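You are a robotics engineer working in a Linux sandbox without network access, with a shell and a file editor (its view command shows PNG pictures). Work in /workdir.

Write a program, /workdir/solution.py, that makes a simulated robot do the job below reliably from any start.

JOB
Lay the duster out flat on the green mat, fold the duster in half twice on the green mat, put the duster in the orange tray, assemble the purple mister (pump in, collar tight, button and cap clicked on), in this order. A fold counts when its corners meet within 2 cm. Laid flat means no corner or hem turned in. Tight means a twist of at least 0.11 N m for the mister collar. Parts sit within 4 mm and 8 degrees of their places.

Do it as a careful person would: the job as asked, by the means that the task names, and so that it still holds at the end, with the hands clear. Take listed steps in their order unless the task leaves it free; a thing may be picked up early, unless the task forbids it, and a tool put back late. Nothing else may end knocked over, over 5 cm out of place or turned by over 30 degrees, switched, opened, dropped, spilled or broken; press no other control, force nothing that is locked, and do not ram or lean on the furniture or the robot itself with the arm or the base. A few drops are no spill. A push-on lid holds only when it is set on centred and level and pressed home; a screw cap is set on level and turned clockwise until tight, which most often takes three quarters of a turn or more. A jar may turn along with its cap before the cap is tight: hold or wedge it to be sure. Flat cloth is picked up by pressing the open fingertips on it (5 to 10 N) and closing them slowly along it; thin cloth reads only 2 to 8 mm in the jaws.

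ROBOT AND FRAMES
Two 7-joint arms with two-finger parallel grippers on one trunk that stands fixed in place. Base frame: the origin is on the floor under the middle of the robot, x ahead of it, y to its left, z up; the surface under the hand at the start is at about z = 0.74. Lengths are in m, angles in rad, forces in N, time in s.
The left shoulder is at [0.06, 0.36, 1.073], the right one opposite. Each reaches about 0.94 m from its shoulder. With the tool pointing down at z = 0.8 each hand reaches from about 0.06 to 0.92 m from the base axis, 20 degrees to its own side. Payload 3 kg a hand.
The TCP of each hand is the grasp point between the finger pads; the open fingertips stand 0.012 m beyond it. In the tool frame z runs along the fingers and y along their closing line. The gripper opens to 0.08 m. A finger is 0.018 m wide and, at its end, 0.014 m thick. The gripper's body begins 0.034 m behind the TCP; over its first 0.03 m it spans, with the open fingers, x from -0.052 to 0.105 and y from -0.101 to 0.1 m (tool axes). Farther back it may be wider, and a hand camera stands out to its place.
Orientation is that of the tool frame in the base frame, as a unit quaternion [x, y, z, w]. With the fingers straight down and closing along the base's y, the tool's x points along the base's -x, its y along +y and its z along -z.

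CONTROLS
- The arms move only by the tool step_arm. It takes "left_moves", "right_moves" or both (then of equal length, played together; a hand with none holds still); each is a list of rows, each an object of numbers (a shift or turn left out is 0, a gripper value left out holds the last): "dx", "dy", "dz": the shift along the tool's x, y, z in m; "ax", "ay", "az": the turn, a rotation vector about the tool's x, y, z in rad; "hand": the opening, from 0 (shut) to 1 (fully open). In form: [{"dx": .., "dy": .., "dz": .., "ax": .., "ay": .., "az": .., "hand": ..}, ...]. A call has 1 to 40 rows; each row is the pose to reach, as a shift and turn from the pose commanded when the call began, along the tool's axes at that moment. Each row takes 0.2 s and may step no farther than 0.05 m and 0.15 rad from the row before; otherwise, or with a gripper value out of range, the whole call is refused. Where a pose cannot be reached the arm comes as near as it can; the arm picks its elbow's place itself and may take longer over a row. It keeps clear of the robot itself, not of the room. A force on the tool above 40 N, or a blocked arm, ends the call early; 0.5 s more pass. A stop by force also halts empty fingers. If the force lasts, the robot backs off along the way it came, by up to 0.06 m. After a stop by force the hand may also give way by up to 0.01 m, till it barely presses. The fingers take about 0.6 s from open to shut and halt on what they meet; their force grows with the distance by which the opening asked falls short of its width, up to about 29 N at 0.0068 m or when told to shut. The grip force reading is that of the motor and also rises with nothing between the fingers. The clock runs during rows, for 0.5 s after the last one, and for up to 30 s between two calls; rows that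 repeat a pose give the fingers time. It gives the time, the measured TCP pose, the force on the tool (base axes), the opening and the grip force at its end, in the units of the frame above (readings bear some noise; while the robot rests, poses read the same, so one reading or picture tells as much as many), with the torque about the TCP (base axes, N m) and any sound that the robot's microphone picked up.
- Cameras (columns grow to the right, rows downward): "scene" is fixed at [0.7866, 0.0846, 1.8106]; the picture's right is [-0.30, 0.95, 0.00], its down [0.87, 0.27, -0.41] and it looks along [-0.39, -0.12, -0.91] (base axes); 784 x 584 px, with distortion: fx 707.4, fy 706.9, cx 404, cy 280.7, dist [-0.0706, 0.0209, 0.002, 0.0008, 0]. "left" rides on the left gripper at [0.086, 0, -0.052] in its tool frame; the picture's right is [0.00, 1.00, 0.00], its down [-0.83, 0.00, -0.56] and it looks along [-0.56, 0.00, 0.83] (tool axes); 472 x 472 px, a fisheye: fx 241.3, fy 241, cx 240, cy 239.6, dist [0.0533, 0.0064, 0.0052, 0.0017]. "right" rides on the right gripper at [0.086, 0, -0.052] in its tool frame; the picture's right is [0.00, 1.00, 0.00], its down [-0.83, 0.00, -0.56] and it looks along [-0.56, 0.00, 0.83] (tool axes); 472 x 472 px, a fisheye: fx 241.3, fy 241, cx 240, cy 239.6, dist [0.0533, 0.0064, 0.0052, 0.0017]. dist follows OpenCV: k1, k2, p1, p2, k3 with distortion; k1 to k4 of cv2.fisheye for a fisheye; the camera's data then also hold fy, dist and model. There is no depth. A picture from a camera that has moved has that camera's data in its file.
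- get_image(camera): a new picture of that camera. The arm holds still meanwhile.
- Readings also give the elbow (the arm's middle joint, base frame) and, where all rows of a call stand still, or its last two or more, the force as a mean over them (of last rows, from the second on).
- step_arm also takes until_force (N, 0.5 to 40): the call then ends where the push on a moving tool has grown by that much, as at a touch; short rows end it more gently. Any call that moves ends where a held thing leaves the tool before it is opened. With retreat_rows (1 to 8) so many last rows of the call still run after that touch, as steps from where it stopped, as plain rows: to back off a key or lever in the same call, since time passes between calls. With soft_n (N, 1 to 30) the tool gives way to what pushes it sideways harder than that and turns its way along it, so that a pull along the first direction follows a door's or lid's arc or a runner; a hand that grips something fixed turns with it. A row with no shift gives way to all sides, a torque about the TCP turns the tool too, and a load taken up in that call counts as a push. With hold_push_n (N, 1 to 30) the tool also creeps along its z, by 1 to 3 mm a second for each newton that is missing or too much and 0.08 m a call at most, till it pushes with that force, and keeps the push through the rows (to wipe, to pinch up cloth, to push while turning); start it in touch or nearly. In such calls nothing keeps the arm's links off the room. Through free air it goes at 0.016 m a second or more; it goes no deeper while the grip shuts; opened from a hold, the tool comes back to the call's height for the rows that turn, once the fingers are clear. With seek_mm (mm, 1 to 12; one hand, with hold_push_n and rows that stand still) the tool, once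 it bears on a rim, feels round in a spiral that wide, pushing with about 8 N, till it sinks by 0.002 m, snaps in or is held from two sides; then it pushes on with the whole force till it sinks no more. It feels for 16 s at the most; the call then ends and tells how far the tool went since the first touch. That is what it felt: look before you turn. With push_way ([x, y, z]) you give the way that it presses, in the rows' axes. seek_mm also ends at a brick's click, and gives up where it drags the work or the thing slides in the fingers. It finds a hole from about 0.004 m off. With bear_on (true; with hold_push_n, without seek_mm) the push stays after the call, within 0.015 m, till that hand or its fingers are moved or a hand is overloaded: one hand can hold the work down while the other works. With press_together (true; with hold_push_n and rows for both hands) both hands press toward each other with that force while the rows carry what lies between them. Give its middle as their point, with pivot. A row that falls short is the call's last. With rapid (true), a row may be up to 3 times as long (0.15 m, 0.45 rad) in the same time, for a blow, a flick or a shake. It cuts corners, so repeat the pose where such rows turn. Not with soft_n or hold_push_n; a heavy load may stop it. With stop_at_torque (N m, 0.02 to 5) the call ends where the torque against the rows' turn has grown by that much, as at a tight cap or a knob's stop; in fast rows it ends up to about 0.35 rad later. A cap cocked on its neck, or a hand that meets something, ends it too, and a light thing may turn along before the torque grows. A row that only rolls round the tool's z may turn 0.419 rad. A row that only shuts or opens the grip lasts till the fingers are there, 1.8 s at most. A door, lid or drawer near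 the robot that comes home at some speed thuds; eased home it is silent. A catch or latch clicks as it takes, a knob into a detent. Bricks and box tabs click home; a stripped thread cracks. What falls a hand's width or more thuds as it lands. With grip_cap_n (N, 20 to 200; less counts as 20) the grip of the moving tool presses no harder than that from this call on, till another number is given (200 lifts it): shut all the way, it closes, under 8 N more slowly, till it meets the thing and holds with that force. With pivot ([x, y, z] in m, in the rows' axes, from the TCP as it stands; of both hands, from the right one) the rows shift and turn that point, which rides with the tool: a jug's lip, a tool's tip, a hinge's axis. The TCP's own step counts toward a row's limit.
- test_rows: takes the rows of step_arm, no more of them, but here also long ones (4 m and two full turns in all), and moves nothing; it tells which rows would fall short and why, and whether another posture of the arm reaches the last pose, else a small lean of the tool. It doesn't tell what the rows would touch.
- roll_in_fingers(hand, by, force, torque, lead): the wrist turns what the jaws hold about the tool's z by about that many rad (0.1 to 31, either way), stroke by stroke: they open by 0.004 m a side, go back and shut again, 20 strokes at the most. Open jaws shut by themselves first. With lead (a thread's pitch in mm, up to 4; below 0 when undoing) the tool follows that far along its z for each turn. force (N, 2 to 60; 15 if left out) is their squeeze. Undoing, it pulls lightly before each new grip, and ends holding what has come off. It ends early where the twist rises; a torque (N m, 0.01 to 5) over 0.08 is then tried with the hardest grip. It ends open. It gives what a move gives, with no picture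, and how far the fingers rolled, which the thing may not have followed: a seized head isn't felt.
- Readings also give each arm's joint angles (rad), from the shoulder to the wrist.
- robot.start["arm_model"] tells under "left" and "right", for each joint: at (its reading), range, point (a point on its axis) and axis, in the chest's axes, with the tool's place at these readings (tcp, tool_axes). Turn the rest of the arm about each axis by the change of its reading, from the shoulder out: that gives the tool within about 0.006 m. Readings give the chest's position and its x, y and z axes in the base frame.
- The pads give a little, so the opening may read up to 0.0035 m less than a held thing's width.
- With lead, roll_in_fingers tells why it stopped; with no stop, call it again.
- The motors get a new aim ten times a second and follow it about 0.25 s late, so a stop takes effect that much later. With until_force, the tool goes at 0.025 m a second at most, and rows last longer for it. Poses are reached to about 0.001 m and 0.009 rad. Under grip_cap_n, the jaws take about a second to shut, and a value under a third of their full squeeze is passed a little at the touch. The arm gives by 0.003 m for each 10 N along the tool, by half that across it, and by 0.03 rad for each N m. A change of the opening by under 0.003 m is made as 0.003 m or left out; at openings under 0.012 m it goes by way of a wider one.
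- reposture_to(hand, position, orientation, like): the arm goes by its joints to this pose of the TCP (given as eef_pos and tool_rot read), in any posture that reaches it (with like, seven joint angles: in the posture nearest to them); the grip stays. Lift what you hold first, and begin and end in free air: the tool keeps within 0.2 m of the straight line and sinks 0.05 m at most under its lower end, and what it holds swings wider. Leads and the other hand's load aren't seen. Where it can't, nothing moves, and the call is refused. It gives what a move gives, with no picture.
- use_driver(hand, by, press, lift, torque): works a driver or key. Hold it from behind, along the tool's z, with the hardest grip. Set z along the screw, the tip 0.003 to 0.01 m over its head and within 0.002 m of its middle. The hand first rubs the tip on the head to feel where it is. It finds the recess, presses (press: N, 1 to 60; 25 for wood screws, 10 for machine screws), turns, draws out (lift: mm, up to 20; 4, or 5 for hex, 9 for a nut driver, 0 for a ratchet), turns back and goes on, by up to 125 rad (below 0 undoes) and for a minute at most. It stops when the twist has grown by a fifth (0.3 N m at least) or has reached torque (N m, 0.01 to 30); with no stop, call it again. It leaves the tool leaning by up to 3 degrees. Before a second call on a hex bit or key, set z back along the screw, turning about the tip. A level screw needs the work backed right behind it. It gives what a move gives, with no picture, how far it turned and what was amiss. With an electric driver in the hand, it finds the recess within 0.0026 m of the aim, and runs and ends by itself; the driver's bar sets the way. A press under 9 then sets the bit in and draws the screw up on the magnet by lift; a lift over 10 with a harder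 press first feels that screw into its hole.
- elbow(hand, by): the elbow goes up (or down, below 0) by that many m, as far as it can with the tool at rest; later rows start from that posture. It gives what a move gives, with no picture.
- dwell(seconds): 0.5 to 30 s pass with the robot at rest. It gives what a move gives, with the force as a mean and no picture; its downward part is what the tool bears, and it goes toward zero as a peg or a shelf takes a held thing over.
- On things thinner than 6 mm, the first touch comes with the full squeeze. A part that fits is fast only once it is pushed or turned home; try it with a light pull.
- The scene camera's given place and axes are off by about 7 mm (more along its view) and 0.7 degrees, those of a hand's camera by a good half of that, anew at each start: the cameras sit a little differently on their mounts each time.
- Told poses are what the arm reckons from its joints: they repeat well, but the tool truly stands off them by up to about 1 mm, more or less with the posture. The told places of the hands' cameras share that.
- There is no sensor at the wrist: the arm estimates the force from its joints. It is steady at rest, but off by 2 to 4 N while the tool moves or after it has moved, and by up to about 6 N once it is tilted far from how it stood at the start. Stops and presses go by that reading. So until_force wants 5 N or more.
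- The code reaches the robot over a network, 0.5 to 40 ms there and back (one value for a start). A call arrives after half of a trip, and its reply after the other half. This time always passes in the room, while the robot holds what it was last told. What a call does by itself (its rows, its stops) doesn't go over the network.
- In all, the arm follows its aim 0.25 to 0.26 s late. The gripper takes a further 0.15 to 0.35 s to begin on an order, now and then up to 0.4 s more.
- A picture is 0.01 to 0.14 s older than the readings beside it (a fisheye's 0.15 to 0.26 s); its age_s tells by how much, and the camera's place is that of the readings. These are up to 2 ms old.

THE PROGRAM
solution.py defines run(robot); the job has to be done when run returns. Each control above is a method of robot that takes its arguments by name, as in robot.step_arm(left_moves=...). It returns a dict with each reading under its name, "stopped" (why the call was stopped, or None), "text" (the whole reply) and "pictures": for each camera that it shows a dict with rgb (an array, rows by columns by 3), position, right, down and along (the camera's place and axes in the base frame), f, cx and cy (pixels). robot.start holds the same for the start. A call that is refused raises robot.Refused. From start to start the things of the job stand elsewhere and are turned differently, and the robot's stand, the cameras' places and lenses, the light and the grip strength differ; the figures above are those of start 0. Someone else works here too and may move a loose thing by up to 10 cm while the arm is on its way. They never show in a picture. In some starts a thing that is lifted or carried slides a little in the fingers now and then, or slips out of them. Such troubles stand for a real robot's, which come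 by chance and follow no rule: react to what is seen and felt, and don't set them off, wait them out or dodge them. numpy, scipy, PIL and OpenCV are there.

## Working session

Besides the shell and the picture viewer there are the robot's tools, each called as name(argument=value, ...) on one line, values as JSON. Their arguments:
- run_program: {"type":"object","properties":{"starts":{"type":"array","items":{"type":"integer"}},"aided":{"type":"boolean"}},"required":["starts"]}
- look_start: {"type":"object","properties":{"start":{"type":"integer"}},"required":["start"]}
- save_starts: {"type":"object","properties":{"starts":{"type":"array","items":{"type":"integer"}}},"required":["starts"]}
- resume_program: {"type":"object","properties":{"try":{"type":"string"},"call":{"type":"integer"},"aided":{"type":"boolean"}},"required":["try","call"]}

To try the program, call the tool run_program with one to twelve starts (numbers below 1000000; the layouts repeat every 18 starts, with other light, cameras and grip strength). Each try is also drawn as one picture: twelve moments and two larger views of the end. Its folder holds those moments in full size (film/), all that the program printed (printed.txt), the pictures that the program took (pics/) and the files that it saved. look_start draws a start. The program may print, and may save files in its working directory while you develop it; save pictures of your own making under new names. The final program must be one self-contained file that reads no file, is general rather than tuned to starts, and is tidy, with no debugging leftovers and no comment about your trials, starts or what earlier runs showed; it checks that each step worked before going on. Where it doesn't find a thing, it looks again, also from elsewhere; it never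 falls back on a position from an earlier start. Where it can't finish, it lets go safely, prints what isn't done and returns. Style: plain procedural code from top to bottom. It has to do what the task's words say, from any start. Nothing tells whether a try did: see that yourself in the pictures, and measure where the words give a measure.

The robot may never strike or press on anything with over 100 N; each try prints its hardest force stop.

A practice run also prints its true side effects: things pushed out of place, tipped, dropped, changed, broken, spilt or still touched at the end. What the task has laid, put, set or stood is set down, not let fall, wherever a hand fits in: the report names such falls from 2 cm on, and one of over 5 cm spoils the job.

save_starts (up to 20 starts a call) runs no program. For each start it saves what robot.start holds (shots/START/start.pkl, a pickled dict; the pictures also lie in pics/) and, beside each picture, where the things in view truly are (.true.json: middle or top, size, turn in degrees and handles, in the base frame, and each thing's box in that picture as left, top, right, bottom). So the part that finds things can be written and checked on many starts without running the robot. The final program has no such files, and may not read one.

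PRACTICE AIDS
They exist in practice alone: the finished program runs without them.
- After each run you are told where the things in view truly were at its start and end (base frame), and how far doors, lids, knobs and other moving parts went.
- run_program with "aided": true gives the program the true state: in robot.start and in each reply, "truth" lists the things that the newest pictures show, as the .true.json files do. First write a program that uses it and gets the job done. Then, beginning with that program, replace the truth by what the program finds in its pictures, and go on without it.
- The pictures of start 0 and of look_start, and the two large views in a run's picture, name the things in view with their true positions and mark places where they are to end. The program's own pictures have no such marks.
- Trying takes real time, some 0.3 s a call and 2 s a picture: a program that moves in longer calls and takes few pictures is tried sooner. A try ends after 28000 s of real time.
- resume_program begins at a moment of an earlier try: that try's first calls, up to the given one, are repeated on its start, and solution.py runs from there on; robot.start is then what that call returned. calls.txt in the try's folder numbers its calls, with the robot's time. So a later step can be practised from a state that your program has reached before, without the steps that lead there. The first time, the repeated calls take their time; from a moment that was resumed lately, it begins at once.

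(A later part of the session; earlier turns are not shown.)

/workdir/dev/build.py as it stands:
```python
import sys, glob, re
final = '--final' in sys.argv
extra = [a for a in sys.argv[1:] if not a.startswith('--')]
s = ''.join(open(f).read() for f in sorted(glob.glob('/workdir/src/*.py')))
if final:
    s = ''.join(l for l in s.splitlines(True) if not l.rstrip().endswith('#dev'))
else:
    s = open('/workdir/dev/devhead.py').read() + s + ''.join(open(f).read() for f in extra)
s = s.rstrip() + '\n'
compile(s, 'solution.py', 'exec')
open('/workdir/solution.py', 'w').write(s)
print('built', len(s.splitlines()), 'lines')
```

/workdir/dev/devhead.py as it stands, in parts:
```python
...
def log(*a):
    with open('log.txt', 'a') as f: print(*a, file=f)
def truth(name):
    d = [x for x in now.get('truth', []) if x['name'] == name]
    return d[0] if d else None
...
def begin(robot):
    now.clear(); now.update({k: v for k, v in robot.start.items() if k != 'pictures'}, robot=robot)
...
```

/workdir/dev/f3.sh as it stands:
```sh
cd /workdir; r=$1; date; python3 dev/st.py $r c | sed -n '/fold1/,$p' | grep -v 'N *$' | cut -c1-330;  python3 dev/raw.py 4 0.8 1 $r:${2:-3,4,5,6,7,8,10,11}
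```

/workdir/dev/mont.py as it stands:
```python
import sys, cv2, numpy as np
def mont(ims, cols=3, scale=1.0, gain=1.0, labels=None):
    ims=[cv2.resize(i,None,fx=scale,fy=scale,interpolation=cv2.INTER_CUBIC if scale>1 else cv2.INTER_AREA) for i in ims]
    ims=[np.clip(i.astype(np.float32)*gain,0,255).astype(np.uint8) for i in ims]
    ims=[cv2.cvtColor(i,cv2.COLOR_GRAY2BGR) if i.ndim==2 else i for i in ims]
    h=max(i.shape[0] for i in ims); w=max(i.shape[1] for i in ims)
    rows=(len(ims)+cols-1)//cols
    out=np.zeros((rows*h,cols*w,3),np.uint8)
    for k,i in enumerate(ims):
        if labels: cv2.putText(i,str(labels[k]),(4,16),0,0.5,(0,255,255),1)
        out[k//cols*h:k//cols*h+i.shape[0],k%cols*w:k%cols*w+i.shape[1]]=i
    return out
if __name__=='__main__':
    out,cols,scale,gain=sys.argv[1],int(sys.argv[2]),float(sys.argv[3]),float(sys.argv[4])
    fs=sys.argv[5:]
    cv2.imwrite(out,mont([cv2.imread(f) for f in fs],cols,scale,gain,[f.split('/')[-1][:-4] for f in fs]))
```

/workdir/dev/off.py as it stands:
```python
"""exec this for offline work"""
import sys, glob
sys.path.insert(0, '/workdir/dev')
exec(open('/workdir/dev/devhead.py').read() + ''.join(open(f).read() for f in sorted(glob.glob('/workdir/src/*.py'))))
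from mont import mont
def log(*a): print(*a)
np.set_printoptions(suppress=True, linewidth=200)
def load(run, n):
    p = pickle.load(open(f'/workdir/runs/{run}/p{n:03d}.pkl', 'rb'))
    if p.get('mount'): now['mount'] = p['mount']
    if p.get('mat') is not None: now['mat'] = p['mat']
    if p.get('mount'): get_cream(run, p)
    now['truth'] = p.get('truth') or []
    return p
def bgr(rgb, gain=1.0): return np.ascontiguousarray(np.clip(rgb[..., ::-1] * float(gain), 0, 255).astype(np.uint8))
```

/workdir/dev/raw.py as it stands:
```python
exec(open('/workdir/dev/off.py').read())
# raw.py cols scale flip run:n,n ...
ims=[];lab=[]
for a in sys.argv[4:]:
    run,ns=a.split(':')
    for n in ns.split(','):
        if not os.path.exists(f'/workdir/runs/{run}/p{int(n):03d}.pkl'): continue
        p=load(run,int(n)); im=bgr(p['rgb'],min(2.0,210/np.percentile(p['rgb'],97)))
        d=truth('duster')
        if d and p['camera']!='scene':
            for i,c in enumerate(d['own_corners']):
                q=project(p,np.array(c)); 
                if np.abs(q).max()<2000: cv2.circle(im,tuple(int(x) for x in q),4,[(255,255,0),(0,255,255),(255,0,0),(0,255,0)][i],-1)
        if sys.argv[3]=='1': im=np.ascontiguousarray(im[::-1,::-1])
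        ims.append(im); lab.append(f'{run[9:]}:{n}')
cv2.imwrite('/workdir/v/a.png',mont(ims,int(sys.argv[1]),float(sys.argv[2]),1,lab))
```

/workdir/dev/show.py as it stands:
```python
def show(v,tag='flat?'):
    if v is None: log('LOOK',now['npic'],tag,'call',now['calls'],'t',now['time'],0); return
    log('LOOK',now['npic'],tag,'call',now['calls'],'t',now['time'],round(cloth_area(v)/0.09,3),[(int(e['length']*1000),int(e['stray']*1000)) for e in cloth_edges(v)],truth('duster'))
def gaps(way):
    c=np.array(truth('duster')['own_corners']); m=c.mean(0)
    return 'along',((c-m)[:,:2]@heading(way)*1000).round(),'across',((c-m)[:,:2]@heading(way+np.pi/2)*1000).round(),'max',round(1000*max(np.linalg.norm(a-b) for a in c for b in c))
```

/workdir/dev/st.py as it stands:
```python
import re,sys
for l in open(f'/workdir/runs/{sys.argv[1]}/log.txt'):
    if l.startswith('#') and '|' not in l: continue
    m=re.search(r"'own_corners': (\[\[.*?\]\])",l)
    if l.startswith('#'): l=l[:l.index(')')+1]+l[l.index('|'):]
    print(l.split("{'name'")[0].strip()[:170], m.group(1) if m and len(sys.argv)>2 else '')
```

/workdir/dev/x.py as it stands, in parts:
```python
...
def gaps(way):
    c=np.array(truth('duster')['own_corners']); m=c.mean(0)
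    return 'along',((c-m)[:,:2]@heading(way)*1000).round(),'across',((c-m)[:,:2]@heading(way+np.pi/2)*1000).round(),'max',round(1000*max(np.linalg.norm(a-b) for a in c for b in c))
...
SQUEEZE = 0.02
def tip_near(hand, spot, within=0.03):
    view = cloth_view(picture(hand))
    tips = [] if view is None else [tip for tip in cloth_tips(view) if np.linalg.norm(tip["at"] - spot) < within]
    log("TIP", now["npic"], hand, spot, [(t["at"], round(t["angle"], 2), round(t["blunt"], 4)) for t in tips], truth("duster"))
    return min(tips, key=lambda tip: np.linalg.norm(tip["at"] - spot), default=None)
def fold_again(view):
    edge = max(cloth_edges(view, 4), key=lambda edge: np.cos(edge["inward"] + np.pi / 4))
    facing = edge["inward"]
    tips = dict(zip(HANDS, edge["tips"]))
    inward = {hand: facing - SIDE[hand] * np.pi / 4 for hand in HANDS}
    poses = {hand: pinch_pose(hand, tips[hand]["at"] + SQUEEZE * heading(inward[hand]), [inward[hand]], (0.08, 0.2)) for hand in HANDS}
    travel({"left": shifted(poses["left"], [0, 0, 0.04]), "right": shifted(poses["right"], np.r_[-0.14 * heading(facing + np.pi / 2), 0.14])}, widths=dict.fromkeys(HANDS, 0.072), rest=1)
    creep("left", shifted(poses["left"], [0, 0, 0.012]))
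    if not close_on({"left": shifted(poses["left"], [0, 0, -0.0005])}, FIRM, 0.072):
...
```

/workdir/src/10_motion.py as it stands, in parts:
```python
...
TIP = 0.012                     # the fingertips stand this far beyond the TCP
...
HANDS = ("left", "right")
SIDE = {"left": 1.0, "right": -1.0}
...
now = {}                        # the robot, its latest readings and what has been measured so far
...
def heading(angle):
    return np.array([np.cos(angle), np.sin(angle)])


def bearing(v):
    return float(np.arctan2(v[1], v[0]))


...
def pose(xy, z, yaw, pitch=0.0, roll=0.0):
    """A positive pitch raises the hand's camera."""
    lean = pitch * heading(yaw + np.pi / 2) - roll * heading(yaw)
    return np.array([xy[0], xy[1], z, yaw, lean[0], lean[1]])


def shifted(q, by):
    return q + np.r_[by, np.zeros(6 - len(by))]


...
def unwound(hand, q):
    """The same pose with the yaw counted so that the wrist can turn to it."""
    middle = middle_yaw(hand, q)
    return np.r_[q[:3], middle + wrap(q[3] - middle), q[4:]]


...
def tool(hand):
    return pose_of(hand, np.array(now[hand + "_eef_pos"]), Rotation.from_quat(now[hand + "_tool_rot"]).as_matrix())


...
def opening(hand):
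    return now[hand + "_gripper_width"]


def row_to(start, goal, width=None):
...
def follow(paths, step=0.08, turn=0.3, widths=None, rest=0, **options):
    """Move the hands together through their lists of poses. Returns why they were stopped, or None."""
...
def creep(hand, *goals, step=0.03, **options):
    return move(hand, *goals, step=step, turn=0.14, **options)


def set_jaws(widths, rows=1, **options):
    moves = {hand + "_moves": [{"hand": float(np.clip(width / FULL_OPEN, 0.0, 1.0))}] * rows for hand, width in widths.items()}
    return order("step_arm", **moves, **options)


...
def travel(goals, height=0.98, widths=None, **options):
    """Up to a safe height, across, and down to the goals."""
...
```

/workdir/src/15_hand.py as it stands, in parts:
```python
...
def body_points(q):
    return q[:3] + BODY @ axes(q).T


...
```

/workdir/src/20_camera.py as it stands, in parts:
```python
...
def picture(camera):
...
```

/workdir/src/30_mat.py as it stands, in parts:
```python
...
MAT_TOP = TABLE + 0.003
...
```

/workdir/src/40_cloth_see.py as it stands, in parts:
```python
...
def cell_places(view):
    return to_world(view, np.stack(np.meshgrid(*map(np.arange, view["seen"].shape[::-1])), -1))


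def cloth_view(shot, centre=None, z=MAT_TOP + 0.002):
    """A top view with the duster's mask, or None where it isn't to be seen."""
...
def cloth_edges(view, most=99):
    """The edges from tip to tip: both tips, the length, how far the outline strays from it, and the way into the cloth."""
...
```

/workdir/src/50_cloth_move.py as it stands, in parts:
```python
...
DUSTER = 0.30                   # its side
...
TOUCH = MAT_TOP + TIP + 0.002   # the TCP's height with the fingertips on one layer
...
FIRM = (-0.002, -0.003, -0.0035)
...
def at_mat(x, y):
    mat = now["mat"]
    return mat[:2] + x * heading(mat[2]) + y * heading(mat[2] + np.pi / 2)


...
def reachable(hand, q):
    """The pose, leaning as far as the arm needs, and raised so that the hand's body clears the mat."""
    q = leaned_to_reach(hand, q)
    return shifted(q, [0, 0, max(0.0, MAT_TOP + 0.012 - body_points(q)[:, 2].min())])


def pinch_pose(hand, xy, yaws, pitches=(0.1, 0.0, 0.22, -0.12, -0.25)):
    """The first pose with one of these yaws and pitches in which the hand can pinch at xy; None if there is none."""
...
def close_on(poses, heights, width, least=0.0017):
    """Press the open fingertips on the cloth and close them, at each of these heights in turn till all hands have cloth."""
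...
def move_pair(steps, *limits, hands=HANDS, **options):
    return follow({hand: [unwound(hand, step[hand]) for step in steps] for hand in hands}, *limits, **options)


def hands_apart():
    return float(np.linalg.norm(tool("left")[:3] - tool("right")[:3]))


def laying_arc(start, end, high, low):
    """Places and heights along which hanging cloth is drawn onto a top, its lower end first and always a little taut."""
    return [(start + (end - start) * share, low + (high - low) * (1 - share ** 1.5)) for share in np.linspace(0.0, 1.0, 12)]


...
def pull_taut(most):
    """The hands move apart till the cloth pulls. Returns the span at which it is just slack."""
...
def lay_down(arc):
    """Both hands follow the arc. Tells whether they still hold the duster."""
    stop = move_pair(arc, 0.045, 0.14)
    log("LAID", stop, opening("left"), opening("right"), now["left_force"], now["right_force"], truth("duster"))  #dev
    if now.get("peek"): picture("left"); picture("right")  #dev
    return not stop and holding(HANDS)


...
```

```bash
cd /workdir; cat > dev/k5.py <<'EOF'
exec(open('/workdir/dev/off.py').read())
from scipy.spatial import cKDTree
def gap(a,b): return cKDTree(body_points(b)).query(body_points(a))[0].min()
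L=np.array([0.014,0.0625]); R=np.array([0.014,-0.0625])
def P(hand,ang,lean,flip,dz=0):
    yaw=-SIDE[hand]*(np.pi/2-ang)
    xy=(L if hand=='left' else R)
    return pose(xy,dz,yaw+np.pi,lean) if flip else pose(xy,dz,yaw,-lean)
for al,ar in ((45,45),(45,0),(45,-15),(45,-30),(35,35),(35,0),(30,30)):
  for fl,fr in ((0,0),(1,1),(1,0),(0,1)):
    print(al,ar,fl,fr,[ (a,b,int(1000*gap(P('left',np.radians(al),a,fl),P('right',np.radians(ar),b,fr)))) for a,b in ((-.1,.45),(-.1,.8),(0.2,.45),(.3,.3),(.45,.45),(.7,.7))])
EOF
python3 dev/k5.py
```

```text
45 45 0 0 [(-0.1, 0.45, 1), (-0.1, 0.8, 3), (0.2, 0.45, 0), (0.3, 0.3, 0), (0.45, 0.45, 0), (0.7, 0.7, 1)]
45 45 1 1 [(-0.1, 0.45, 1), (-0.1, 0.8, 3), (0.2, 0.45, 0), (0.3, 0.3, 0), (0.45, 0.45, 0), (0.7, 0.7, 1)]
45 45 1 0 [(-0.1, 0.45, 1), (-0.1, 0.8, 3), (0.2, 0.45, 0), (0.3, 0.3, 0), (0.45, 0.45, 0), (0.7, 0.7, 1)]
45 45 0 1 [(-0.1, 0.45, 1), (-0.1, 0.8, 1), (0.2, 0.45, 0), (0.3, 0.3, 0), (0.45, 0.45, 0), (0.7, 0.7, 1)]
45 0 0 0 [(-0.1, 0.45, 5), (-0.1, 0.8, 26), (0.2, 0.45, 33), (0.3, 0.3, 34), (0.45, 0.45, 45), (0.7, 0.7, 62)]
45 0 1 1 [(-0.1, 0.45, 1), (-0.1, 0.8, 8), (0.2, 0.45, 7), (0.3, 0.3, 0), (0.45, 0.45, 6), (0.7, 0.7, 22)]
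45 0 1 0 [(-0.1, 0.45, 18), (-0.1, 0.8, 30), (0.2, 0.45, 36), (0.3, 0.3, 20), (0.45, 0.45, 45), (0.7, 0.7, 62)]
45 0 0 1 [(-0.1, 0.45, 0), (-0.1, 0.8, 0), (0.2, 0.45, 2), (0.3, 0.3, 3), (0.45, 0.45, 12), (0.7, 0.7, 52)]
45 -15 0 0 [(-0.1, 0.45, 4), (-0.1, 0.8, 25), (0.2, 0.45, 35), (0.3, 0.3, 33), (0.45, 0.45, 51), (0.7, 0.7, 75)]
45 -15 1 1 [(-0.1, 0.45, 1), (-0.1, 0.8, 4), (0.2, 0.45, 1), (0.3, 0.3, 1), (0.45, 0.45, 17), (0.7, 0.7, 31)]
45 -15 1 0 [(-0.1, 0.45, 10), (-0.1, 0.8, 24), (0.2, 0.45, 25), (0.3, 0.3, 10), (0.45, 0.45, 35), (0.7, 0.7, 69)]
45 -15 0 1 [(-0.1, 0.45, 0), (-0.1, 0.8, 1), (0.2, 0.45, 1), (0.3, 0.3, 1), (0.45, 0.45, 6), (0.7, 0.7, 47)]
45 -30 0 0 [(-0.1, 0.45, 1), (-0.1, 0.8, 22), (0.2, 0.45, 29), (0.3, 0.3, 23), (0.45, 0.45, 52), (0.7, 0.7, 78)]
45 -30 1 1 [(-0.1, 0.45, 0), (-0.1, 0.8, 4), (0.2, 0.45, 1), (0.3, 0.3, 0), (0.45, 0.45, 13), (0.7, 0.7, 42)]
45 -30 1 0 [(-0.1, 0.45, 1), (-0.1, 0.8, 4), (0.2, 0.45, 13), (0.3, 0.3, 5), (0.45, 0.45, 21), (0.7, 0.7, 64)]
45 -30 0 1 [(-0.1, 0.45, 0), (-0.1, 0.8, 1), (0.2, 0.45, 1), (0.3, 0.3, 0), (0.45, 0.45, 7), (0.7, 0.7, 48)]
35 35 0 0 [(-0.1, 0.45, 0), (-0.1, 0.8, 7), (0.2, 0.45, 2), (0.3, 0.3, 0), (0.45, 0.45, 1), (0.7, 0.7, 17)]
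35 35 1 1 [(-0.1, 0.45, 0), (-0.1, 0.8, 7), (0.2, 0.45, 1), (0.3, 0.3, 0), (0.45, 0.45, 0), (0.7, 0.7, 16)]
35 35 1 0 [(-0.1, 0.45, 0), (-0.1, 0.8, 7), (0.2, 0.45, 2), (0.3, 0.3, 0), (0.45, 0.45, 1), (0.7, 0.7, 17)]
35 35 0 1 [(-0.1, 0.45, 0), (-0.1, 0.8, 1), (0.2, 0.45, 2), (0.3, 0.3, 0), (0.45, 0.45, 1), (0.7, 0.7, 17)]
35 0 0 0 [(-0.1, 0.45, 6), (-0.1, 0.8, 27), (0.2, 0.45, 38), (0.3, 0.3, 41), (0.45, 0.45, 58), (0.7, 0.7, 77)]
35 0 1 1 [(-0.1, 0.45, 1), (-0.1, 0.8, 9), (0.2, 0.45, 1), (0.3, 0.3, 1), (0.45, 0.45, 2), (0.7, 0.7, 15)]
35 0 1 0 [(-0.1, 0.45, 18), (-0.1, 0.8, 32), (0.2, 0.45, 24), (0.3, 0.3, 14), (0.45, 0.45, 34), (0.7, 0.7, 68)]
35 0 0 1 [(-0.1, 0.45, 1), (-0.1, 0.8, 1), (0.2, 0.45, 3), (0.3, 0.3, 3), (0.45, 0.45, 20), (0.7, 0.7, 61)]
30 30 0 0 [(-0.1, 0.45, 3), (-0.1, 0.8, 17), (0.2, 0.45, 9), (0.3, 0.3, 5), (0.45, 0.45, 15), (0.7, 0.7, 33)]
30 30 1 1 [(-0.1, 0.45, 1), (-0.1, 0.8, 16), (0.2, 0.45, 1), (0.3, 0.3, 1), (0.45, 0.45, 0), (0.7, 0.7, 13)]
30 30 1 0 [(-0.1, 0.45, 3), (-0.1, 0.8, 17), (0.2, 0.45, 9), (0.3, 0.3, 5), (0.45, 0.45, 15), (0.7, 0.7, 33)]
30 30 0 1 [(-0.1, 0.45, 0), (-0.1, 0.8, 1), (0.2, 0.45, 9), (0.3, 0.3, 5), (0.45, 0.45, 15), (0.7, 0.7, 33)]
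```

```bash
cd /workdir; cat > dev/k6.py <<'EOF'
import re
def run(robot):
    begin(robot); now['mat']=np.array([0.625,0.118,0,0.195])
    for facing,spot in ((-np.pi/4,np.array([0.55,0.26])),(-0.35,np.array([0.56,0.18]))):
        u,v=heading(facing),heading(facing+np.pi/2)
        def R(d,ang,lean,dz,du): return unwound('right',pose(spot-d*v+du*u,0.9+dz,facing+np.pi/2-np.radians(ang),-lean))
        travel({'right':R(0.26,0,0.33,0,0)}); travel({'left':pose(spot,0.9,facing-np.pi/4,0)})
        for ang,lean in ((45,-0.08),(45,0.2),(45,0.35),(45,0.5),(30,0.2),(30,0.35),(30,0.5),(15,0.3)):
            creep('left',unwound('left',pose(spot,0.9,facing-np.pi/2+np.radians(ang),-lean)))
            out=[]
            for ra,rl,dz,du in ((0,.33,0,0.007),(0,.45,0,0.007),(0,.33,-0.02,0.007),(0,.33,-0.045,0.007),(0,.45,-0.045,0.007),(15,.33,-0.045,0.007),(-15,.33,-0.045,0.007),(0,.4,0,0.03)):
                ds=np.r_[0.22,0.19,np.arange(0.17,0.084,-0.004)]
                rows=[row_to(tool('right'),R(d,ra,rl,dz,du)) for d in ds]
                t=robot.test_rows(right_moves=rows)['text']
                m=re.search(r'rows? (\d+)',t)
                out.append(int(1000*ds[int(m.group(1))-1]) if m and 'other arm' in t else t[:60])
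            log(round(facing,2),ang,lean,out)
    log(t)
EOF
python3 dev/build.py dev/k6.py
```

```text
built 1831 lines
```

run_program(starts=[9], aided=true)

```text
start 9: the program ran to its end; ended at 36 s after 154 calls; force stops 0; side effects: none; picture: runs/072_start9/film.png
truly, at the start (base frame, m): duster middle [0.632, 0.084, 0.76], its own corners [[0.596, 0.028, 0.744], [0.551, 0.072, 0.774], [0.686, 0.109, 0.744], [0.741, 0.04, 0.744]], 24% lying open; green mat top [0.625, 0.118, 0.743], turned 90.0 degrees; duster tray top [0.766, -0.209, 0.744], turned -81.0 degrees; mister pump middle [0.559, -0.285, 0.817], turned -90.0 degrees; mister collar middle [0.422, -0.099, 0.752], turned 136.0 degrees; spray button middle [0.459, -0.221, 0.756], turned 178.0 degrees; mister cap middle [0.508, -0.305, 0.762], turned -110.0 degrees; salt pot middle [0.555, -0.375, 0.767], turned 90.0 degrees; turmeric pot middle [0.475, -0.375, 0.767], turned 90.0 degrees; coriander pot middle [0.635, -0.375, 0.767], turned 90.0 degrees; pepper pot middle [0.555, -0.457, 0.767], turned 90.0 degrees; cardamom pot middle [0.475, -0.457, 0.767], turned 90.0 degrees; mister bottle middle [0.54, -0.138, 0.81], turned -90.0 degrees; chilli pot middle [0.635, -0.457, 0.767], turned 90.0 degrees; mister board middle [0.525, -0.2, 0.786], turned -90.0 degrees; cumin pot middle [0.715, -0.375, 0.767], turned 90.0 degrees
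truly, at the end (base frame, m): duster middle [0.632, 0.084, 0.76], its own corners [[0.596, 0.028, 0.744], [0.551, 0.072, 0.774], [0.686, 0.109, 0.744], [0.741, 0.04, 0.744]], 24% lying open; green mat top [0.625, 0.118, 0.743], turned 90.0 degrees; duster tray top [0.766, -0.209, 0.744], turned -81.0 degrees; mister pump middle [0.559, -0.285, 0.817], turned -90.0 degrees; mister collar middle [0.422, -0.099, 0.752], turned 136.0 degrees; spray button middle [0.459, -0.221, 0.756], turned 178.0 degrees; mister cap middle [0.508, -0.305, 0.762], turned -110.0 degrees; mister bottle middle [0.54, -0.138, 0.81], turned -90.0 degrees; mister board middle [0.525, -0.2, 0.786], turned -90.0 degrees; blue tape gun middle [0.618, 0.384, 0.769], turned 0.0 degrees; turmeric pot middle [0.475, -0.375, 0.767], turned 90.0 degrees; salt pot middle [0.555, -0.375, 0.767], turned 90.0 degrees; orange tray middle [0.766, -0.209, 0.757], turned -81.0 degrees; coriander pot middle [0.635, -0.375, 0.767], turned 90.0 degrees; brown carton right wall middle [0.585, 0.54, 0.744], turned to 2.0 degrees (shut 90.0, open 0.0); brown carton right bottom flap middle [0.5, 0.54, 0.744], turned to -0.0 degrees (shut 90.0, open 0.0)
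truly, parts that move: brown carton right wall turns from 90 (shut) to 0 (open) degrees: 2 at the start, 2 to 2 on the way, 2 at the end; brown carton right bottom flap turns from 90 (shut) to 0 (open) degrees: -0 at the start, -0 to -0 on the way, -0 at the end; brown carton right top flap turns from 90 (shut) to 0 (open) degrees: -0 at the start, -0 to -0 on the way, -0 at the end; brown carton back wall turns from 90 (shut) to 0 (open) degrees: 178 at the start, 178 to 178 on the way, 178 at the end; brown carton back bottom flap turns from 90 (shut) to 0 (open) degrees: 0 at the start, 0 to 0 on the way, 0 at the end; brown carton back top flap turns from 90 (shut) to 0 (open) degrees: 0 at the start, 0 to 0 on the way, 0 at the end
```

```bash
cd /workdir; grep -v '^#' runs/072_start9/log.txt | cut -c1-400
```

```text
-0.79 45 -0.08 [142, 121, 137, 125, 97, 133, 117, 113]
-0.79 45 0.2 [109, 'every row is in reach', 101, 89, 'every row is in reach', 101, 'every row is in reach', 'every row is in reach']
-0.79 45 0.35 ['every row is in reach', 'every row is in reach', 'every row is in reach', 'every row is in reach', 'every row is in reach', 'every row is in reach', 'every row is in reach', 'every row is in reach']
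-0.79 45 0.5 ['every row is in reach', 'every row is in reach', 'every row is in reach', 'every row is in reach', 'every row is in reach', 'every row is in reach', 'every row is in reach', 'every row is in reach']
-0.79 30 0.2 [101, 'every row is in reach', 93, 'every row is in reach', 'every row is in reach', 89, 'every row is in reach', 'every row is in reach']
-0.79 30 0.35 ['every row is in reach', 'every row is in reach', 'every row is in reach', 'every row is in reach', 'every row is in reach', 'every row is in reach', 'every row is in reach', 'every row is in reach']
-0.79 30 0.5 ['every row is in reach', 'every row is in reach', 'every row is in reach', 'every row is in reach', 'every row is in reach', 'every row is in reach', 'every row is in reach', 'every row is in reach']
-0.79 15 0.3 ['every row is in reach', 'every row is in reach', 'every row is in reach', 'every row is in reach', 'every row is in reach', 'every row is in reach', 'every row is in reach', 'every row is in reach']
-0.35 45 -0.08 ['every row is in reach', 'every row is in reach', 'every row is in reach', 'every row is in reach', 'every row is in reach', 'every row is in reach', 'every row is in reach', 'every row is in reach']
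-0.35 45 0.2 ['every row is in reach', 'every row is in reach', 'every row is in reach', 'every row is in reach', 'every row is in reach', 'every row is in reach', 'every row is in reach', 'every row is in reach']
-0.35 45 0.35 ['every row is in reach', 'every row is in reach', 'every row is in reach', 'every row is in reach', 'every row is in reach', 'every row is in reach', 'every row is in reach', 'every row is in reach']
-0.35 45 0.5 ['every row is in reach', 'every row is in reach', 'every row is in reach', 'every row is in reach', 'every row is in reach', 'every row is in reach', 'every row is in reach', 'every row is in reach']
-0.35 30 0.2 ['every row is in reach', 'every row is in reach', 'every row is in reach', 'every row is in reach', 'every row is in reach', 'every row is in reach', 'every row is in reach', 'every row is in reach']
-0.35 30 0.35 ['every row is in reach', 'every row is in reach', 'every row is in reach', 'every row is in reach', 'every row is in reach', 'every row is in reach', 'every row is in reach', 'every row is in reach']
-0.35 30 0.5 ['every row is in reach', 'every row is in reach', 'every row is in reach', 'every row is in reach', 'every row is in reach', 'every row is in reach', 'every row is in reach', 'every row is in reach']
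-0.35 15 0.3 ['every row is in reach', 'every row is in reach', 'every row is in reach', 'every row is in reach', 'every row is in reach', 'every row is in reach', 'every row is in reach', 'every row is in reach']
every row is in reach
```

```bash
cd /workdir; grep '^#' runs/072_start9/log.txt | cut -c1-260; grep -n "other arm" runs/06[027]_start9/log.txt runs/071_start9/log.txt | cut -c1-330 | awk -F: '!s[$1]++ || s[$1]==2'
```

```text
#1 t=2.2 (2s) reposture_to n0 {'hand': 'right', 'position': [0.3661522368914977, 0.07615223689149767, 0.98], 'like': [0.9548742788117732, -0.02469053911984828, 0.0016898896555602762, 2.4718424464603674, -0.15235355677078122, 0.37293680227118836, 0.304674217542
#2 t=3.0 (1s)  n1  R [0.3665, 0.0764, 0.901] [0.79, 0.24, -0.23] F[-1.1, 0.0, -0.7] w0.08 J[0.9, 0.2, 0.0, 2.5, -0.2, 0.2, 0.4] 
#3 t=6.2 (2s) reposture_to n0 {'hand': 'left', 'position': [0.55, 0.26, 0.98], 'like': [0.20298516426108587, -0.020479879931628846, -0.0009712668776399072, 2.3472524328540465, -0.0002373388224529541, 0.8147865132503445, -1.3685468691893248], 'orientation': [0.
#4 t=7.0 (2s)  n1  L [0.5501, 0.2596, 0.8997] [-1.57, 0.0, -0.0] F[1.9, -0.2, -0.3] w0.08 J[0.2, 0.1, 0.0, 2.4, -0.0, 0.6, -1.4] 
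#5 t=7.7 (1s)  n1  L [0.5491, 0.2603, 0.8997] [-1.57, 0.08, 0.01] F[1.1, -0.2, 0.0] w0.08 J[0.2, 0.1, 0.0, 2.4, -0.1, 0.6, -1.2] 
#6 t=8.8 (1s)  n2  L [0.5506, 0.2592, 0.9002] [-1.58, -0.2, -0.0] F[0.6, -0.3, 0.7] w0.08 J[0.1, 0.1, 0.1, 2.4, 0.3, 0.6, -1.7] 
#7 t=9.9 (1s)  n2  L [0.5498, 0.2603, 0.9007] [-1.57, -0.35, -0.0] F[0.5, 0.6, 1.3] w0.08 J[0.0, 0.1, 0.1, 2.4, 0.6, 0.6, -1.9] 
#8 t=11.0 (1s)  n2  L [0.5498, 0.26, 0.8991] [-1.57, -0.5, 0.0] F[0.5, 0.3, 1.7] w0.08 J[-0.0, 0.2, 0.1, 2.4, 0.8, 0.7, -2.1] 
#9 t=12.3 (2s)  n3  L [0.5503, 0.2609, 0.8999] [-1.83, -0.19, 0.05] F[0.5, 1.4, 1.2] w0.08 J[0.0, 0.1, 0.1, 2.4, 0.3, 0.7, -1.9] 
#10 t=13.4 (1s)  n2  L [0.5505, 0.2593, 0.9003] [-1.83, -0.34, 0.09] F[-0.4, 1.8, 2.2] w0.08 J[-0.0, 0.2, 0.1, 2.3, 0.5, 0.7, -2.1] 
#11 t=14.5 (1s)  n2  L [0.5494, 0.2603, 0.9006] [-1.84, -0.48, 0.13] F[0.7, 2.1, 2.6] w0.08 J[-0.1, 0.2, 0.1, 2.3, 0.6, 0.8, -2.2] 
#12 t=15.8 (1s)  n3  L [0.5505, 0.2597, 0.8986] [-2.09, -0.26, 0.15] F[1.5, 0.6, 1.2] w0.08 J[-0.0, 0.2, 0.1, 2.3, 0.3, 0.8, -2.2] 
#13 t=16.7 (1s)  n1  R [0.366, 0.0759, 0.9798] [0.79, 0.24, -0.23] F[0.5, -0.1, -1.3] w0.08 J[0.9, -0.0, 0.1, 2.5, -0.1, 0.4, 0.3] 
#14 t=19.1 (4s) reposture_to n0 {'hand': 'right', 'position': [0.47084657006158265, -0.06423690534031853, 0.98], 'like': [0.6094999531432016, -0.08357310501694895, 0.0005987383163360869, 2.5081981099472923, 0.41507533165053906, 0.4786217292717339, -0.957550346
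#15 t=20.0 (1s)  n1  R [0.4716, -0.0645, 0.9003] [1.22, 0.31, -0.11] F[-0.4, 0.0, -0.8] w0.08 J[0.6, 0.1, 0.0, 2.5, 0.6, 0.3, -1.2] 
#16 t=21.5 (2s)  n1  L [0.5511, 0.2605, 0.9805] [-2.09, -0.26, 0.15] F[1.1, 0.9, -0.1] w0.08 J[-0.0, 0.0, 0.1, 2.2, 0.3, 1.0, -2.2] 
#17 t=24.8 (3s) reposture_to n0 {'hand': 'left', 'position': [0.56, 0.18, 0.98], 'like': [0.3461780259584148, 0.06534371912335024, -0.0004105611869356349, 2.2390042492414004, 0.00011137204719169816, 0.8372644719182597, -0.7896361452258278], 'orientation': [0.5
#18 t=26.3 (2s)  n1  L [0.5597, 0.1787, 0.8997] [-1.14, -0.0, -0.0] F[1.1, 0.6, 1.6] w0.08 J[0.3, 0.2, 0.0, 2.3, -0.0, 0.6, -0.8] 
#19 t=27.0 (1s)  n1  L [0.5602, 0.1806, 0.9011] [-1.13, 0.07, 0.03] F[0.8, 0.5, 0.9] w0.08 J[0.3, 0.2, 0.0, 2.2, -0.1, 0.7, -0.7] 
#20 t=28.2 (1s)  n2  L [0.5594, 0.1802, 0.8989] [-1.13, -0.18, -0.08] F[0.4, -0.1, 0.7] w0.08 J[0.2, 0.2, 0.1, 2.4, 0.3, 0.5, -1.1] 
#21 t=29.3 (1s)  n2  L [0.5607, 0.1799, 0.9003] [-1.14, -0.31, -0.15] F[0.5, 0.0, 0.6] w0.08 J[0.1, 0.2, 0.2, 2.4, 0.6, 0.4, -1.3] 
#22 t=30.4 (1s)  n2  L [0.5595, 0.1798, 0.8997] [-1.14, -0.46, -0.21] F[0.6, 0.6, 0.0] w0.08 J[0.0, 0.2, 0.3, 2.4, 1.0, 0.4, -1.7] 
#23 t=31.7 (1s)  n3  L [0.5603, 0.1801, 0.8994] [-1.4, -0.19, -0.03] F[1.1, 1.0, -0.2] w0.08 J[0.2, 0.2, 0.2, 2.3, 0.3, 0.5, -1.3] 
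#24 t=32.9 (1s)  n2  L [0.5606, 0.1802, 0.9013] [-1.4, -0.35, -0.06] F[0.1, 0.9, 0.7] w0.08 J[0.1, 0.2, 0.2, 2.4, 0.6, 0.5, -1.6] 
#25 t=34.1 (1s)  n2  L [0.5597, 0.1797, 0.8996] [-1.4, -0.49, -0.08] F[0.9, 1.3, 1.3] w0.08 J[-0.0, 0.2, 0.3, 2.4, 0.9, 0.5, -1.9] 
#26 t=35.4 (1s)  n3  L [0.5596, 0.1801, 0.8999] [-1.66, -0.3, 0.03] F[0.5, 0.6, 0.9] w0.08 J[0.1, 0.2, 0.2, 2.3, 0.4, 0.6, -1.7] 
runs/060_start9/log.txt:50:#41 t=293.9 (3s)  n3  R [0.574, 0.0938, 0.7979] [0.79, 0.23, -0.23] F[-1.1, 0.2, -0.2] w0.06 J[0.7, 0.7, 0.0, 1.9, 0.0, 0.2, -0.1] | right hand out of reach, approached as far as the arm can: row 1 (row 1: the arm would meet the other arm; short by 0.048 m and 0.0 rad)
runs/060_start9/log.txt:54:#44 t=296.8 (3s)  n2  R [0.5739, 0.0939, 0.798] [0.79, 0.23, -0.23] F[-1.0, 0.1, -0.3] w0.04 J[0.7, 0.7, 0.0, 1.9, 0.0, 0.2, -0.1] | right hand out of reach, approached as far as the arm can: row 1 (row 1: the arm would meet the other arm; short by 0.04 m and 0.0 rad)
runs/062_start9/log.txt:59:#46 t=292.9 (4s)  n2  R [0.5574, 0.0776, 1.0191] [0.77, 0.22, -0.24] F[-0.4, 0.3, -1.9] w0.04 J[0.7, 0.3, -0.0, 2.0, 0.0, 0.6, -0.1] | right hand out of reach, approached as far as the arm can: row 1 (row 1: the arm would meet the other arm; short by 0.013 m and 0.0 rad)
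runs/067_start9/log.txt:50:#39 t=285.5 (3s)  n3  R [0.5456, 0.0642, 0.7929] [0.77, 0.08, -0.07] F[0.5, -0.1, -1.3] w0.045 J[0.7, 0.7, 0.0, 1.9, -0.0, 0.5, -0.0] | right hand out of reach, approached as far as the arm can: row 1 (row 1: the arm would meet the other arm; short by 0.009 m and 0.0 rad)
runs/067_start9/log.txt:51:#40 t=286.2 (3s)  n10  R [0.5465, 0.0645, 0.7917] [0.77, 0.08, -0.07] F[-0.5, 0.2, -1.6] w0.045 J[0.7, 0.7, 0.0, 1.9, -0.0, 0.5, -0.0] | right hand out of reach, approached as far as the arm can: row 1 (row 1: the arm would meet the other arm; short by 0.004 m and 0.0 rad)
runs/071_start9/log.txt:44:#34 t=280.4 (2s)  n3  R [0.4421, 0.1797, 0.7918] [-0.0, -0.0, 0.07] F[0.4, -0.3, -1.4] w0.0725 J[0.9, 0.8, 0.0, 1.7, 0.1, 0.7, 0.9] | right hand out of reach, approached as far as the arm can: row 1 (row 1: the arm would meet the other arm; short by 0.012 m and 0.0 rad) stops so far: 1, the hardest at 
runs/071_start9/log.txt:46:#35 t=281.1 (2s)  n12  R [0.4418, 0.1797, 0.7918] [-0.0, -0.0, 0.07] F[0.4, -0.2, -1.3] w0.0725 J[0.9, 0.8, 0.0, 1.7, 0.1, 0.7, 0.9] | right hand out of reach, approached as far as the arm can: row 1 (row 1: the arm would meet the other arm; short by 0.005 m and 0.0 rad) stops so far: 1, the hardest at
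```

```bash
cd /workdir; python3 - <<'EOF'
s=open('dev/e36.py').read()
a=s.index('def fold_again'); b=s.index('def run(')
s=s[:a]+'''def held_corners(place, z, way, span, trail):
    """The left hand's pose at this place, and the right one's beside it, farther along the cloth in the direction trail."""
    beside = place - span * heading(way + np.pi / 2) + 0.028 * np.cos(trail) * heading(way)
    return {"left": reachable("left", pose(place, z, way - 0.95, -0.25)),
            "right": reachable("right", pose(beside, z + 0.028 * np.sin(trail), way + np.pi / 2, -0.35))}
def fold_again(view):
    edge = max(cloth_edges(view, 4), key=lambda edge: np.cos(edge["inward"] + np.pi / 4))
    facing, (opened_tip, closed_tip) = edge["inward"], edge["tips"]
    ahead, aside = heading(facing), heading(facing + np.pi / 2)
    q = pinch_pose("left", opened_tip["at"] + SQUEEZE * heading(facing - np.pi / 4), [facing - np.pi / 4], (0.08, 0.2))
    waiting = pose(closed_tip["at"] - 0.1 * aside, TOUCH + 0.03, facing + np.pi / 2, -0.35)
    travel({"left": shifted(q, [0, 0, 0.04]), "right": waiting}, widths={"left": 0.072, "right": 0.05}, rest=1)
    creep("left", shifted(q, [0, 0, 0.012]))
    if not close_on({"left": shifted(q, [0, 0, -0.0005])}, FIRM, 0.072):
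        return False
    picture("left"); log("NECK", now["npic"], opened_tip["at"], tool("left")[:3], truth("duster"))
    creep("left", shifted(q, [0, 0, 0.02]), unwound("left", pose(q[:2], TOUCH + 0.034, facing - 0.85, -0.25)))
    creep("right", shifted(unwound("right", waiting), 0.075 * aside), rest=2)
    tip = tip_near("right", closed_tip["at"], 0.04) or closed_tip
    q = pinch_pose("right", tip["at"] + 0.022 * ahead + 0.015 * aside, [facing + np.pi / 2], (-0.33,))
    log("COME", creep("right", shifted(q, [0, 0, 0.02]), shifted(q, [0, 0, 0.012])))
    if not close_on({"right": shifted(q, [0, 0, -0.001])}, FIRM, 0.05):
        return False
    picture("right"); log("NECK", now["npic"], opening("left"), opening("right"), truth("duster"))
    middle = at_mat(np.clip(now["tray"][0][0] - now["mat"][0] - 0.17, -0.03, 0.05), -0.02)
    way = bearing(now["tray"][0] - middle) + np.pi / 4
    ahead, side = heading(way), middle + 0.065 * heading(way + np.pi / 2)
    span, hang = (tool("left") - tool("right"))[:2] @ aside, MAT_TOP + TIP + DUSTER - 0.02
    steps = [held_corners(tool("left")[:2] + by * heading(facing), z, facing, span, -np.pi / 2) for by, z in ((0.03, TOUCH + 0.1), (0.1, hang - 0.05))]
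    if move_pair(steps + [held_corners(side - 0.13 * ahead, hang + 0.03, way, span, -np.pi / 2)], 0.04, 0.14, rest=2):
        return False
    pull_taut(hands_apart() + 0.02)
    span = (tool("left") - tool("right"))[:2] @ heading(way + np.pi / 2) - 0.004
    picture("left"); log("HANGS", now["npic"], span, opening("left"), opening("right"), truth("duster"))
    arc = laying_arc(side - 0.13 * ahead, side + 0.145 * ahead, hang, TOUCH + 0.095)
    arc = [held_corners(place, z, way, span, trail) for (place, z), trail in zip(arc, np.linspace(-1.6, -2.4, 12))]
    if not lay_down(arc + [held_corners(side + 0.075 * ahead, TOUCH + 0.11, way, span, -np.pi / 2)]):
        return False
    tip = tip_near("left", middle + 0.075 * (heading(way + np.pi / 2) - ahead), 0.06)
    if tip is None:
        return False
    way = (bearing(tip["behind"]) + bearing(tip["ahead"]) + np.pi / 2) / 2
    log("WAY", way, bearing(ahead))
    start, end = tool("left")[:2], tip["at"] + 0.015 * heading(way - np.pi / 4)
    arc = [held_corners(start + (end - start) * share, TOUCH + 0.007 + 0.103 * (1 - share ** 1.3), way, span, (share - 1) * np.pi / 2) for share in np.linspace(0.1, 1.0, 10)]
    if not lay_down(arc):
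        return False
    log("SET", now["npic"], *gaps(way), truth("duster"))
    set_jaws({"left": 0.05, "right": 0.06})
    follow({hand: [shifted(tool(hand), [0, 0, 0.05]), shifted(tool(hand), np.r_[SIDE[hand] * 0.06 * heading(way + np.pi / 2), 0.1])] for hand in HANDS}, 0.04, 0.14)
    return True
'''+s[b:]
open('dev/e36.py','w').write(s)
EOF
cat dev/show.py dev/mh.py dev/e36.py > dev/x.py; python3 dev/build.py dev/x.py
```

```text
built 1915 lines
```

resume_program(try="050_start9", call=153, aided=true)

```text
start 9: the program ran to its end; ended at 294 s after 45 calls; force stops 2, the hardest at 40 N; side effects: duster is still touched; picture: runs/073_start9/film.png
truly, at the start (base frame, m): duster middle [0.632, 0.084, 0.76], its own corners [[0.596, 0.028, 0.744], [0.551, 0.072, 0.774], [0.686, 0.109, 0.744], [0.741, 0.04, 0.744]], 24% lying open; green mat top [0.625, 0.118, 0.743], turned 90.0 degrees; duster tray top [0.766, -0.209, 0.744], turned -81.0 degrees; mister pump middle [0.559, -0.285, 0.817], turned -90.0 degrees; mister collar middle [0.422, -0.099, 0.752], turned 136.0 degrees; spray button middle [0.459, -0.221, 0.756], turned 178.0 degrees; mister cap middle [0.508, -0.305, 0.762], turned -110.0 degrees; salt pot middle [0.555, -0.375, 0.767], turned 90.0 degrees; turmeric pot middle [0.475, -0.375, 0.767], turned 90.0 degrees; coriander pot middle [0.635, -0.375, 0.767], turned 90.0 degrees; pepper pot middle [0.555, -0.457, 0.767], turned 90.0 degrees; cardamom pot middle [0.475, -0.457, 0.767], turned 90.0 degrees; mister bottle middle [0.54, -0.138, 0.81], turned -90.0 degrees; chilli pot middle [0.635, -0.457, 0.767], turned 90.0 degrees; mister board middle [0.525, -0.2, 0.786], turned -90.0 degrees; cumin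 pot middle [0.715, -0.375, 0.767], turned 90.0 degrees
truly, at the end (base frame, m): duster middle [0.605, 0.124, 0.754], its own corners [[0.758, 0.076, 0.75], [0.756, 0.072, 0.748], [0.548, 0.264, 0.78], [0.549, 0.263, 0.783]], 47% lying open; green mat top [0.625, 0.118, 0.743], turned 90.0 degrees; duster tray top [0.766, -0.209, 0.744], turned -81.0 degrees; mister pump middle [0.559, -0.285, 0.817], turned -90.0 degrees; mister collar middle [0.422, -0.099, 0.752], turned 136.0 degrees; spray button middle [0.459, -0.221, 0.756], turned 178.0 degrees; mister cap middle [0.508, -0.305, 0.762], turned -110.0 degrees; blue tape gun middle [0.618, 0.384, 0.769], turned 0.0 degrees; brown carton right wall middle [0.585, 0.54, 0.744], turned to 2.0 degrees (shut 90.0, open 0.0); brown carton right bottom flap middle [0.5, 0.54, 0.744], turned to -0.0 degrees (shut 90.0, open 0.0); brown carton right top flap middle [0.67, 0.54, 0.744], turned to -0.0 degrees (shut 90.0, open 0.0); brown carton back wall middle [0.585, 0.57, 0.751], turned to 178.0 degrees (shut 90.0, open 0.0); brown carton back bottom flap middle [0.496, 0.57, 0.751], turned to 0.0 degrees (shut 90.0, open 0.0); mister bottle middle [0.54, -0.138, 0.81], turned -90.0 degrees; brown carton back top flap middle [0.674, 0.57, 0.751], turned to 0.0 degrees (shut 90.0, open 0.0); mister board middle [0.525, -0.2, 0.786], turned -90.0 degrees
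truly, parts that move: brown carton right wall turns from 90 (shut) to 0 (open) degrees: 2 at the start, 2 to 2 on the way, 2 at the end; brown carton right top flap turns from 90 (shut) to 0 (open) degrees: -0 at the start, -0 to -0 on the way, -0 at the end; brown carton right bottom flap turns from 90 (shut) to 0 (open) degrees: -0 at the start, -0 to -0 on the way, -0 at the end; brown carton back wall turns from 90 (shut) to 0 (open) degrees: 178 at the start, 178 to 178 on the way, 178 at the end; brown carton back bottom flap turns from 90 (shut) to 0 (open) degrees: 0 at the start, 0 to 0 on the way, 0 at the end; brown carton back top flap turns from 90 (shut) to 0 (open) degrees: 0 at the start, 0 to 0 on the way, 0 at the end
```

```bash
cd /workdir; dev/f3.sh 073_start9 4,5,6,7,9,10,11,12
```

```text
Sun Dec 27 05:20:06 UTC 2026
LOOK 2 fold1 call 22 t 267.3 0.521 [(305, 3), (154, 1), (306, 2), (152, 4)] [[0.761, 0.067, 0.75], [0.759, 0.065, 0.748], [0.545, 0.273, 0.744], [0.551, 0.273, 0.749]]
PINCH -0.002 [('left', 0.7557, 0.0026, 6.1)] 
NECK 3 [0.54732956 0.27940118] [0.5474 0.2583 0.7557] [[0.76, 0.073, 0.749], [0.758, 0.069, 0.748], [0.547, 0.265, 0.747], [0.548, 0.263, 0.75]]
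TIP 4 right [0.44163172 0.16966746] [] [[0.758, 0.076, 0.75], [0.756, 0.072, 0.748], [0.548, 0.264, 0.78], [0.549, 0.263, 0.783]]
COME None 
#35 t=284.4 (3s)| stops so far: 1, the hardest at 40 N stopped in row 1 (right hand): the force on the tool passed its limit at 40 N (the readings are from after the stop 
PINCH -0.002 [('right', 0.7574, 0.0, -0.2)] 
PINCH -0.003 [('right', 0.7576, 0.0, 6.9)] 
#42 t=292.1 (2s)| stops so far: 2, the hardest at 40 N stopped in row 1 (right hand): the force on the tool passed its limit at 40 N (the readings are from after the stop 
PINCH -0.0035 [('right', 0.7574, 0.0, 7.6)] 
RESULT MISS fold2 
```

View /workdir/v/a.png

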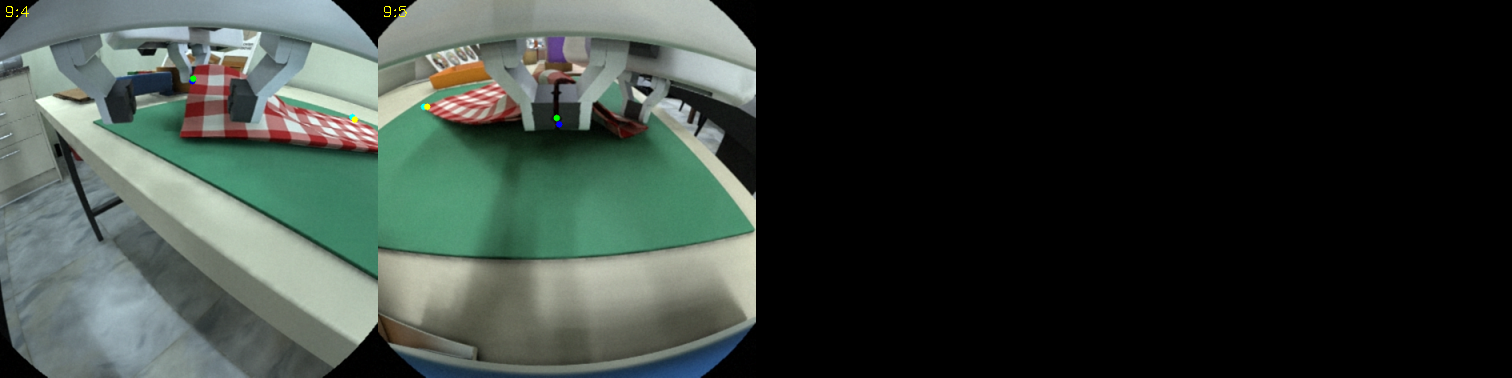

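```bash
cd /workdir; python3 - <<'EOF'
s=open('dev/e36.py').read()
s=s.replace('''def held_corners(''','''def corner_near(hand, spot, ahead, aside):
    """Where the corner truly lies that was last seen at this spot, with its edges leading these two ways."""
    view = cloth_view(picture(hand))
    places = np.zeros((0, 2)) if view is None else (cell_places(view)[view["mask"]] - spot) @ np.c_[ahead, aside]
    places = places[np.abs(places).max(1) < 0.06]
    if len(places) < 300:
        return spot
    side = np.percentile(places[places[:, 0] > 0.02, 1], 1)
    end = np.percentile(places[places[:, 1] < side + 0.025, 0], 1)
    log("CORNER", now["npic"], end, side, spot + end * ahead + side * aside, truth("duster")["corners"])  #dev
    return spot + end * ahead + side * aside
def held_corners(''')
s=s.replace('''waiting = pose(closed_tip["at"] - 0.1 * aside, TOUCH + 0.03, facing + np.pi / 2, -0.35)''','''waiting = pose(closed_tip["at"] - 0.1 * aside + 0.01 * ahead, TOUCH + 0.03, facing + np.pi / 2, 0.0)''')
s=s.replace('''0.075 * aside), rest=2)
    tip = tip_near("right", closed_tip["at"], 0.04) or closed_tip
    q = pinch_pose("right", tip["at"] + 0.022 * ahead + 0.015 * aside,''','''0.075 * aside), rest=2)
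    tip = corner_near("right", closed_tip["at"], ahead, aside)
    q = pinch_pose("right", tip + 0.022 * ahead + 0.016 * aside,''')
open('dev/e36.py','w').write(s)
EOF
cat dev/show.py dev/mh.py dev/e36.py > dev/x.py; python3 dev/build.py dev/x.py
```

```text
built 1926 lines
```

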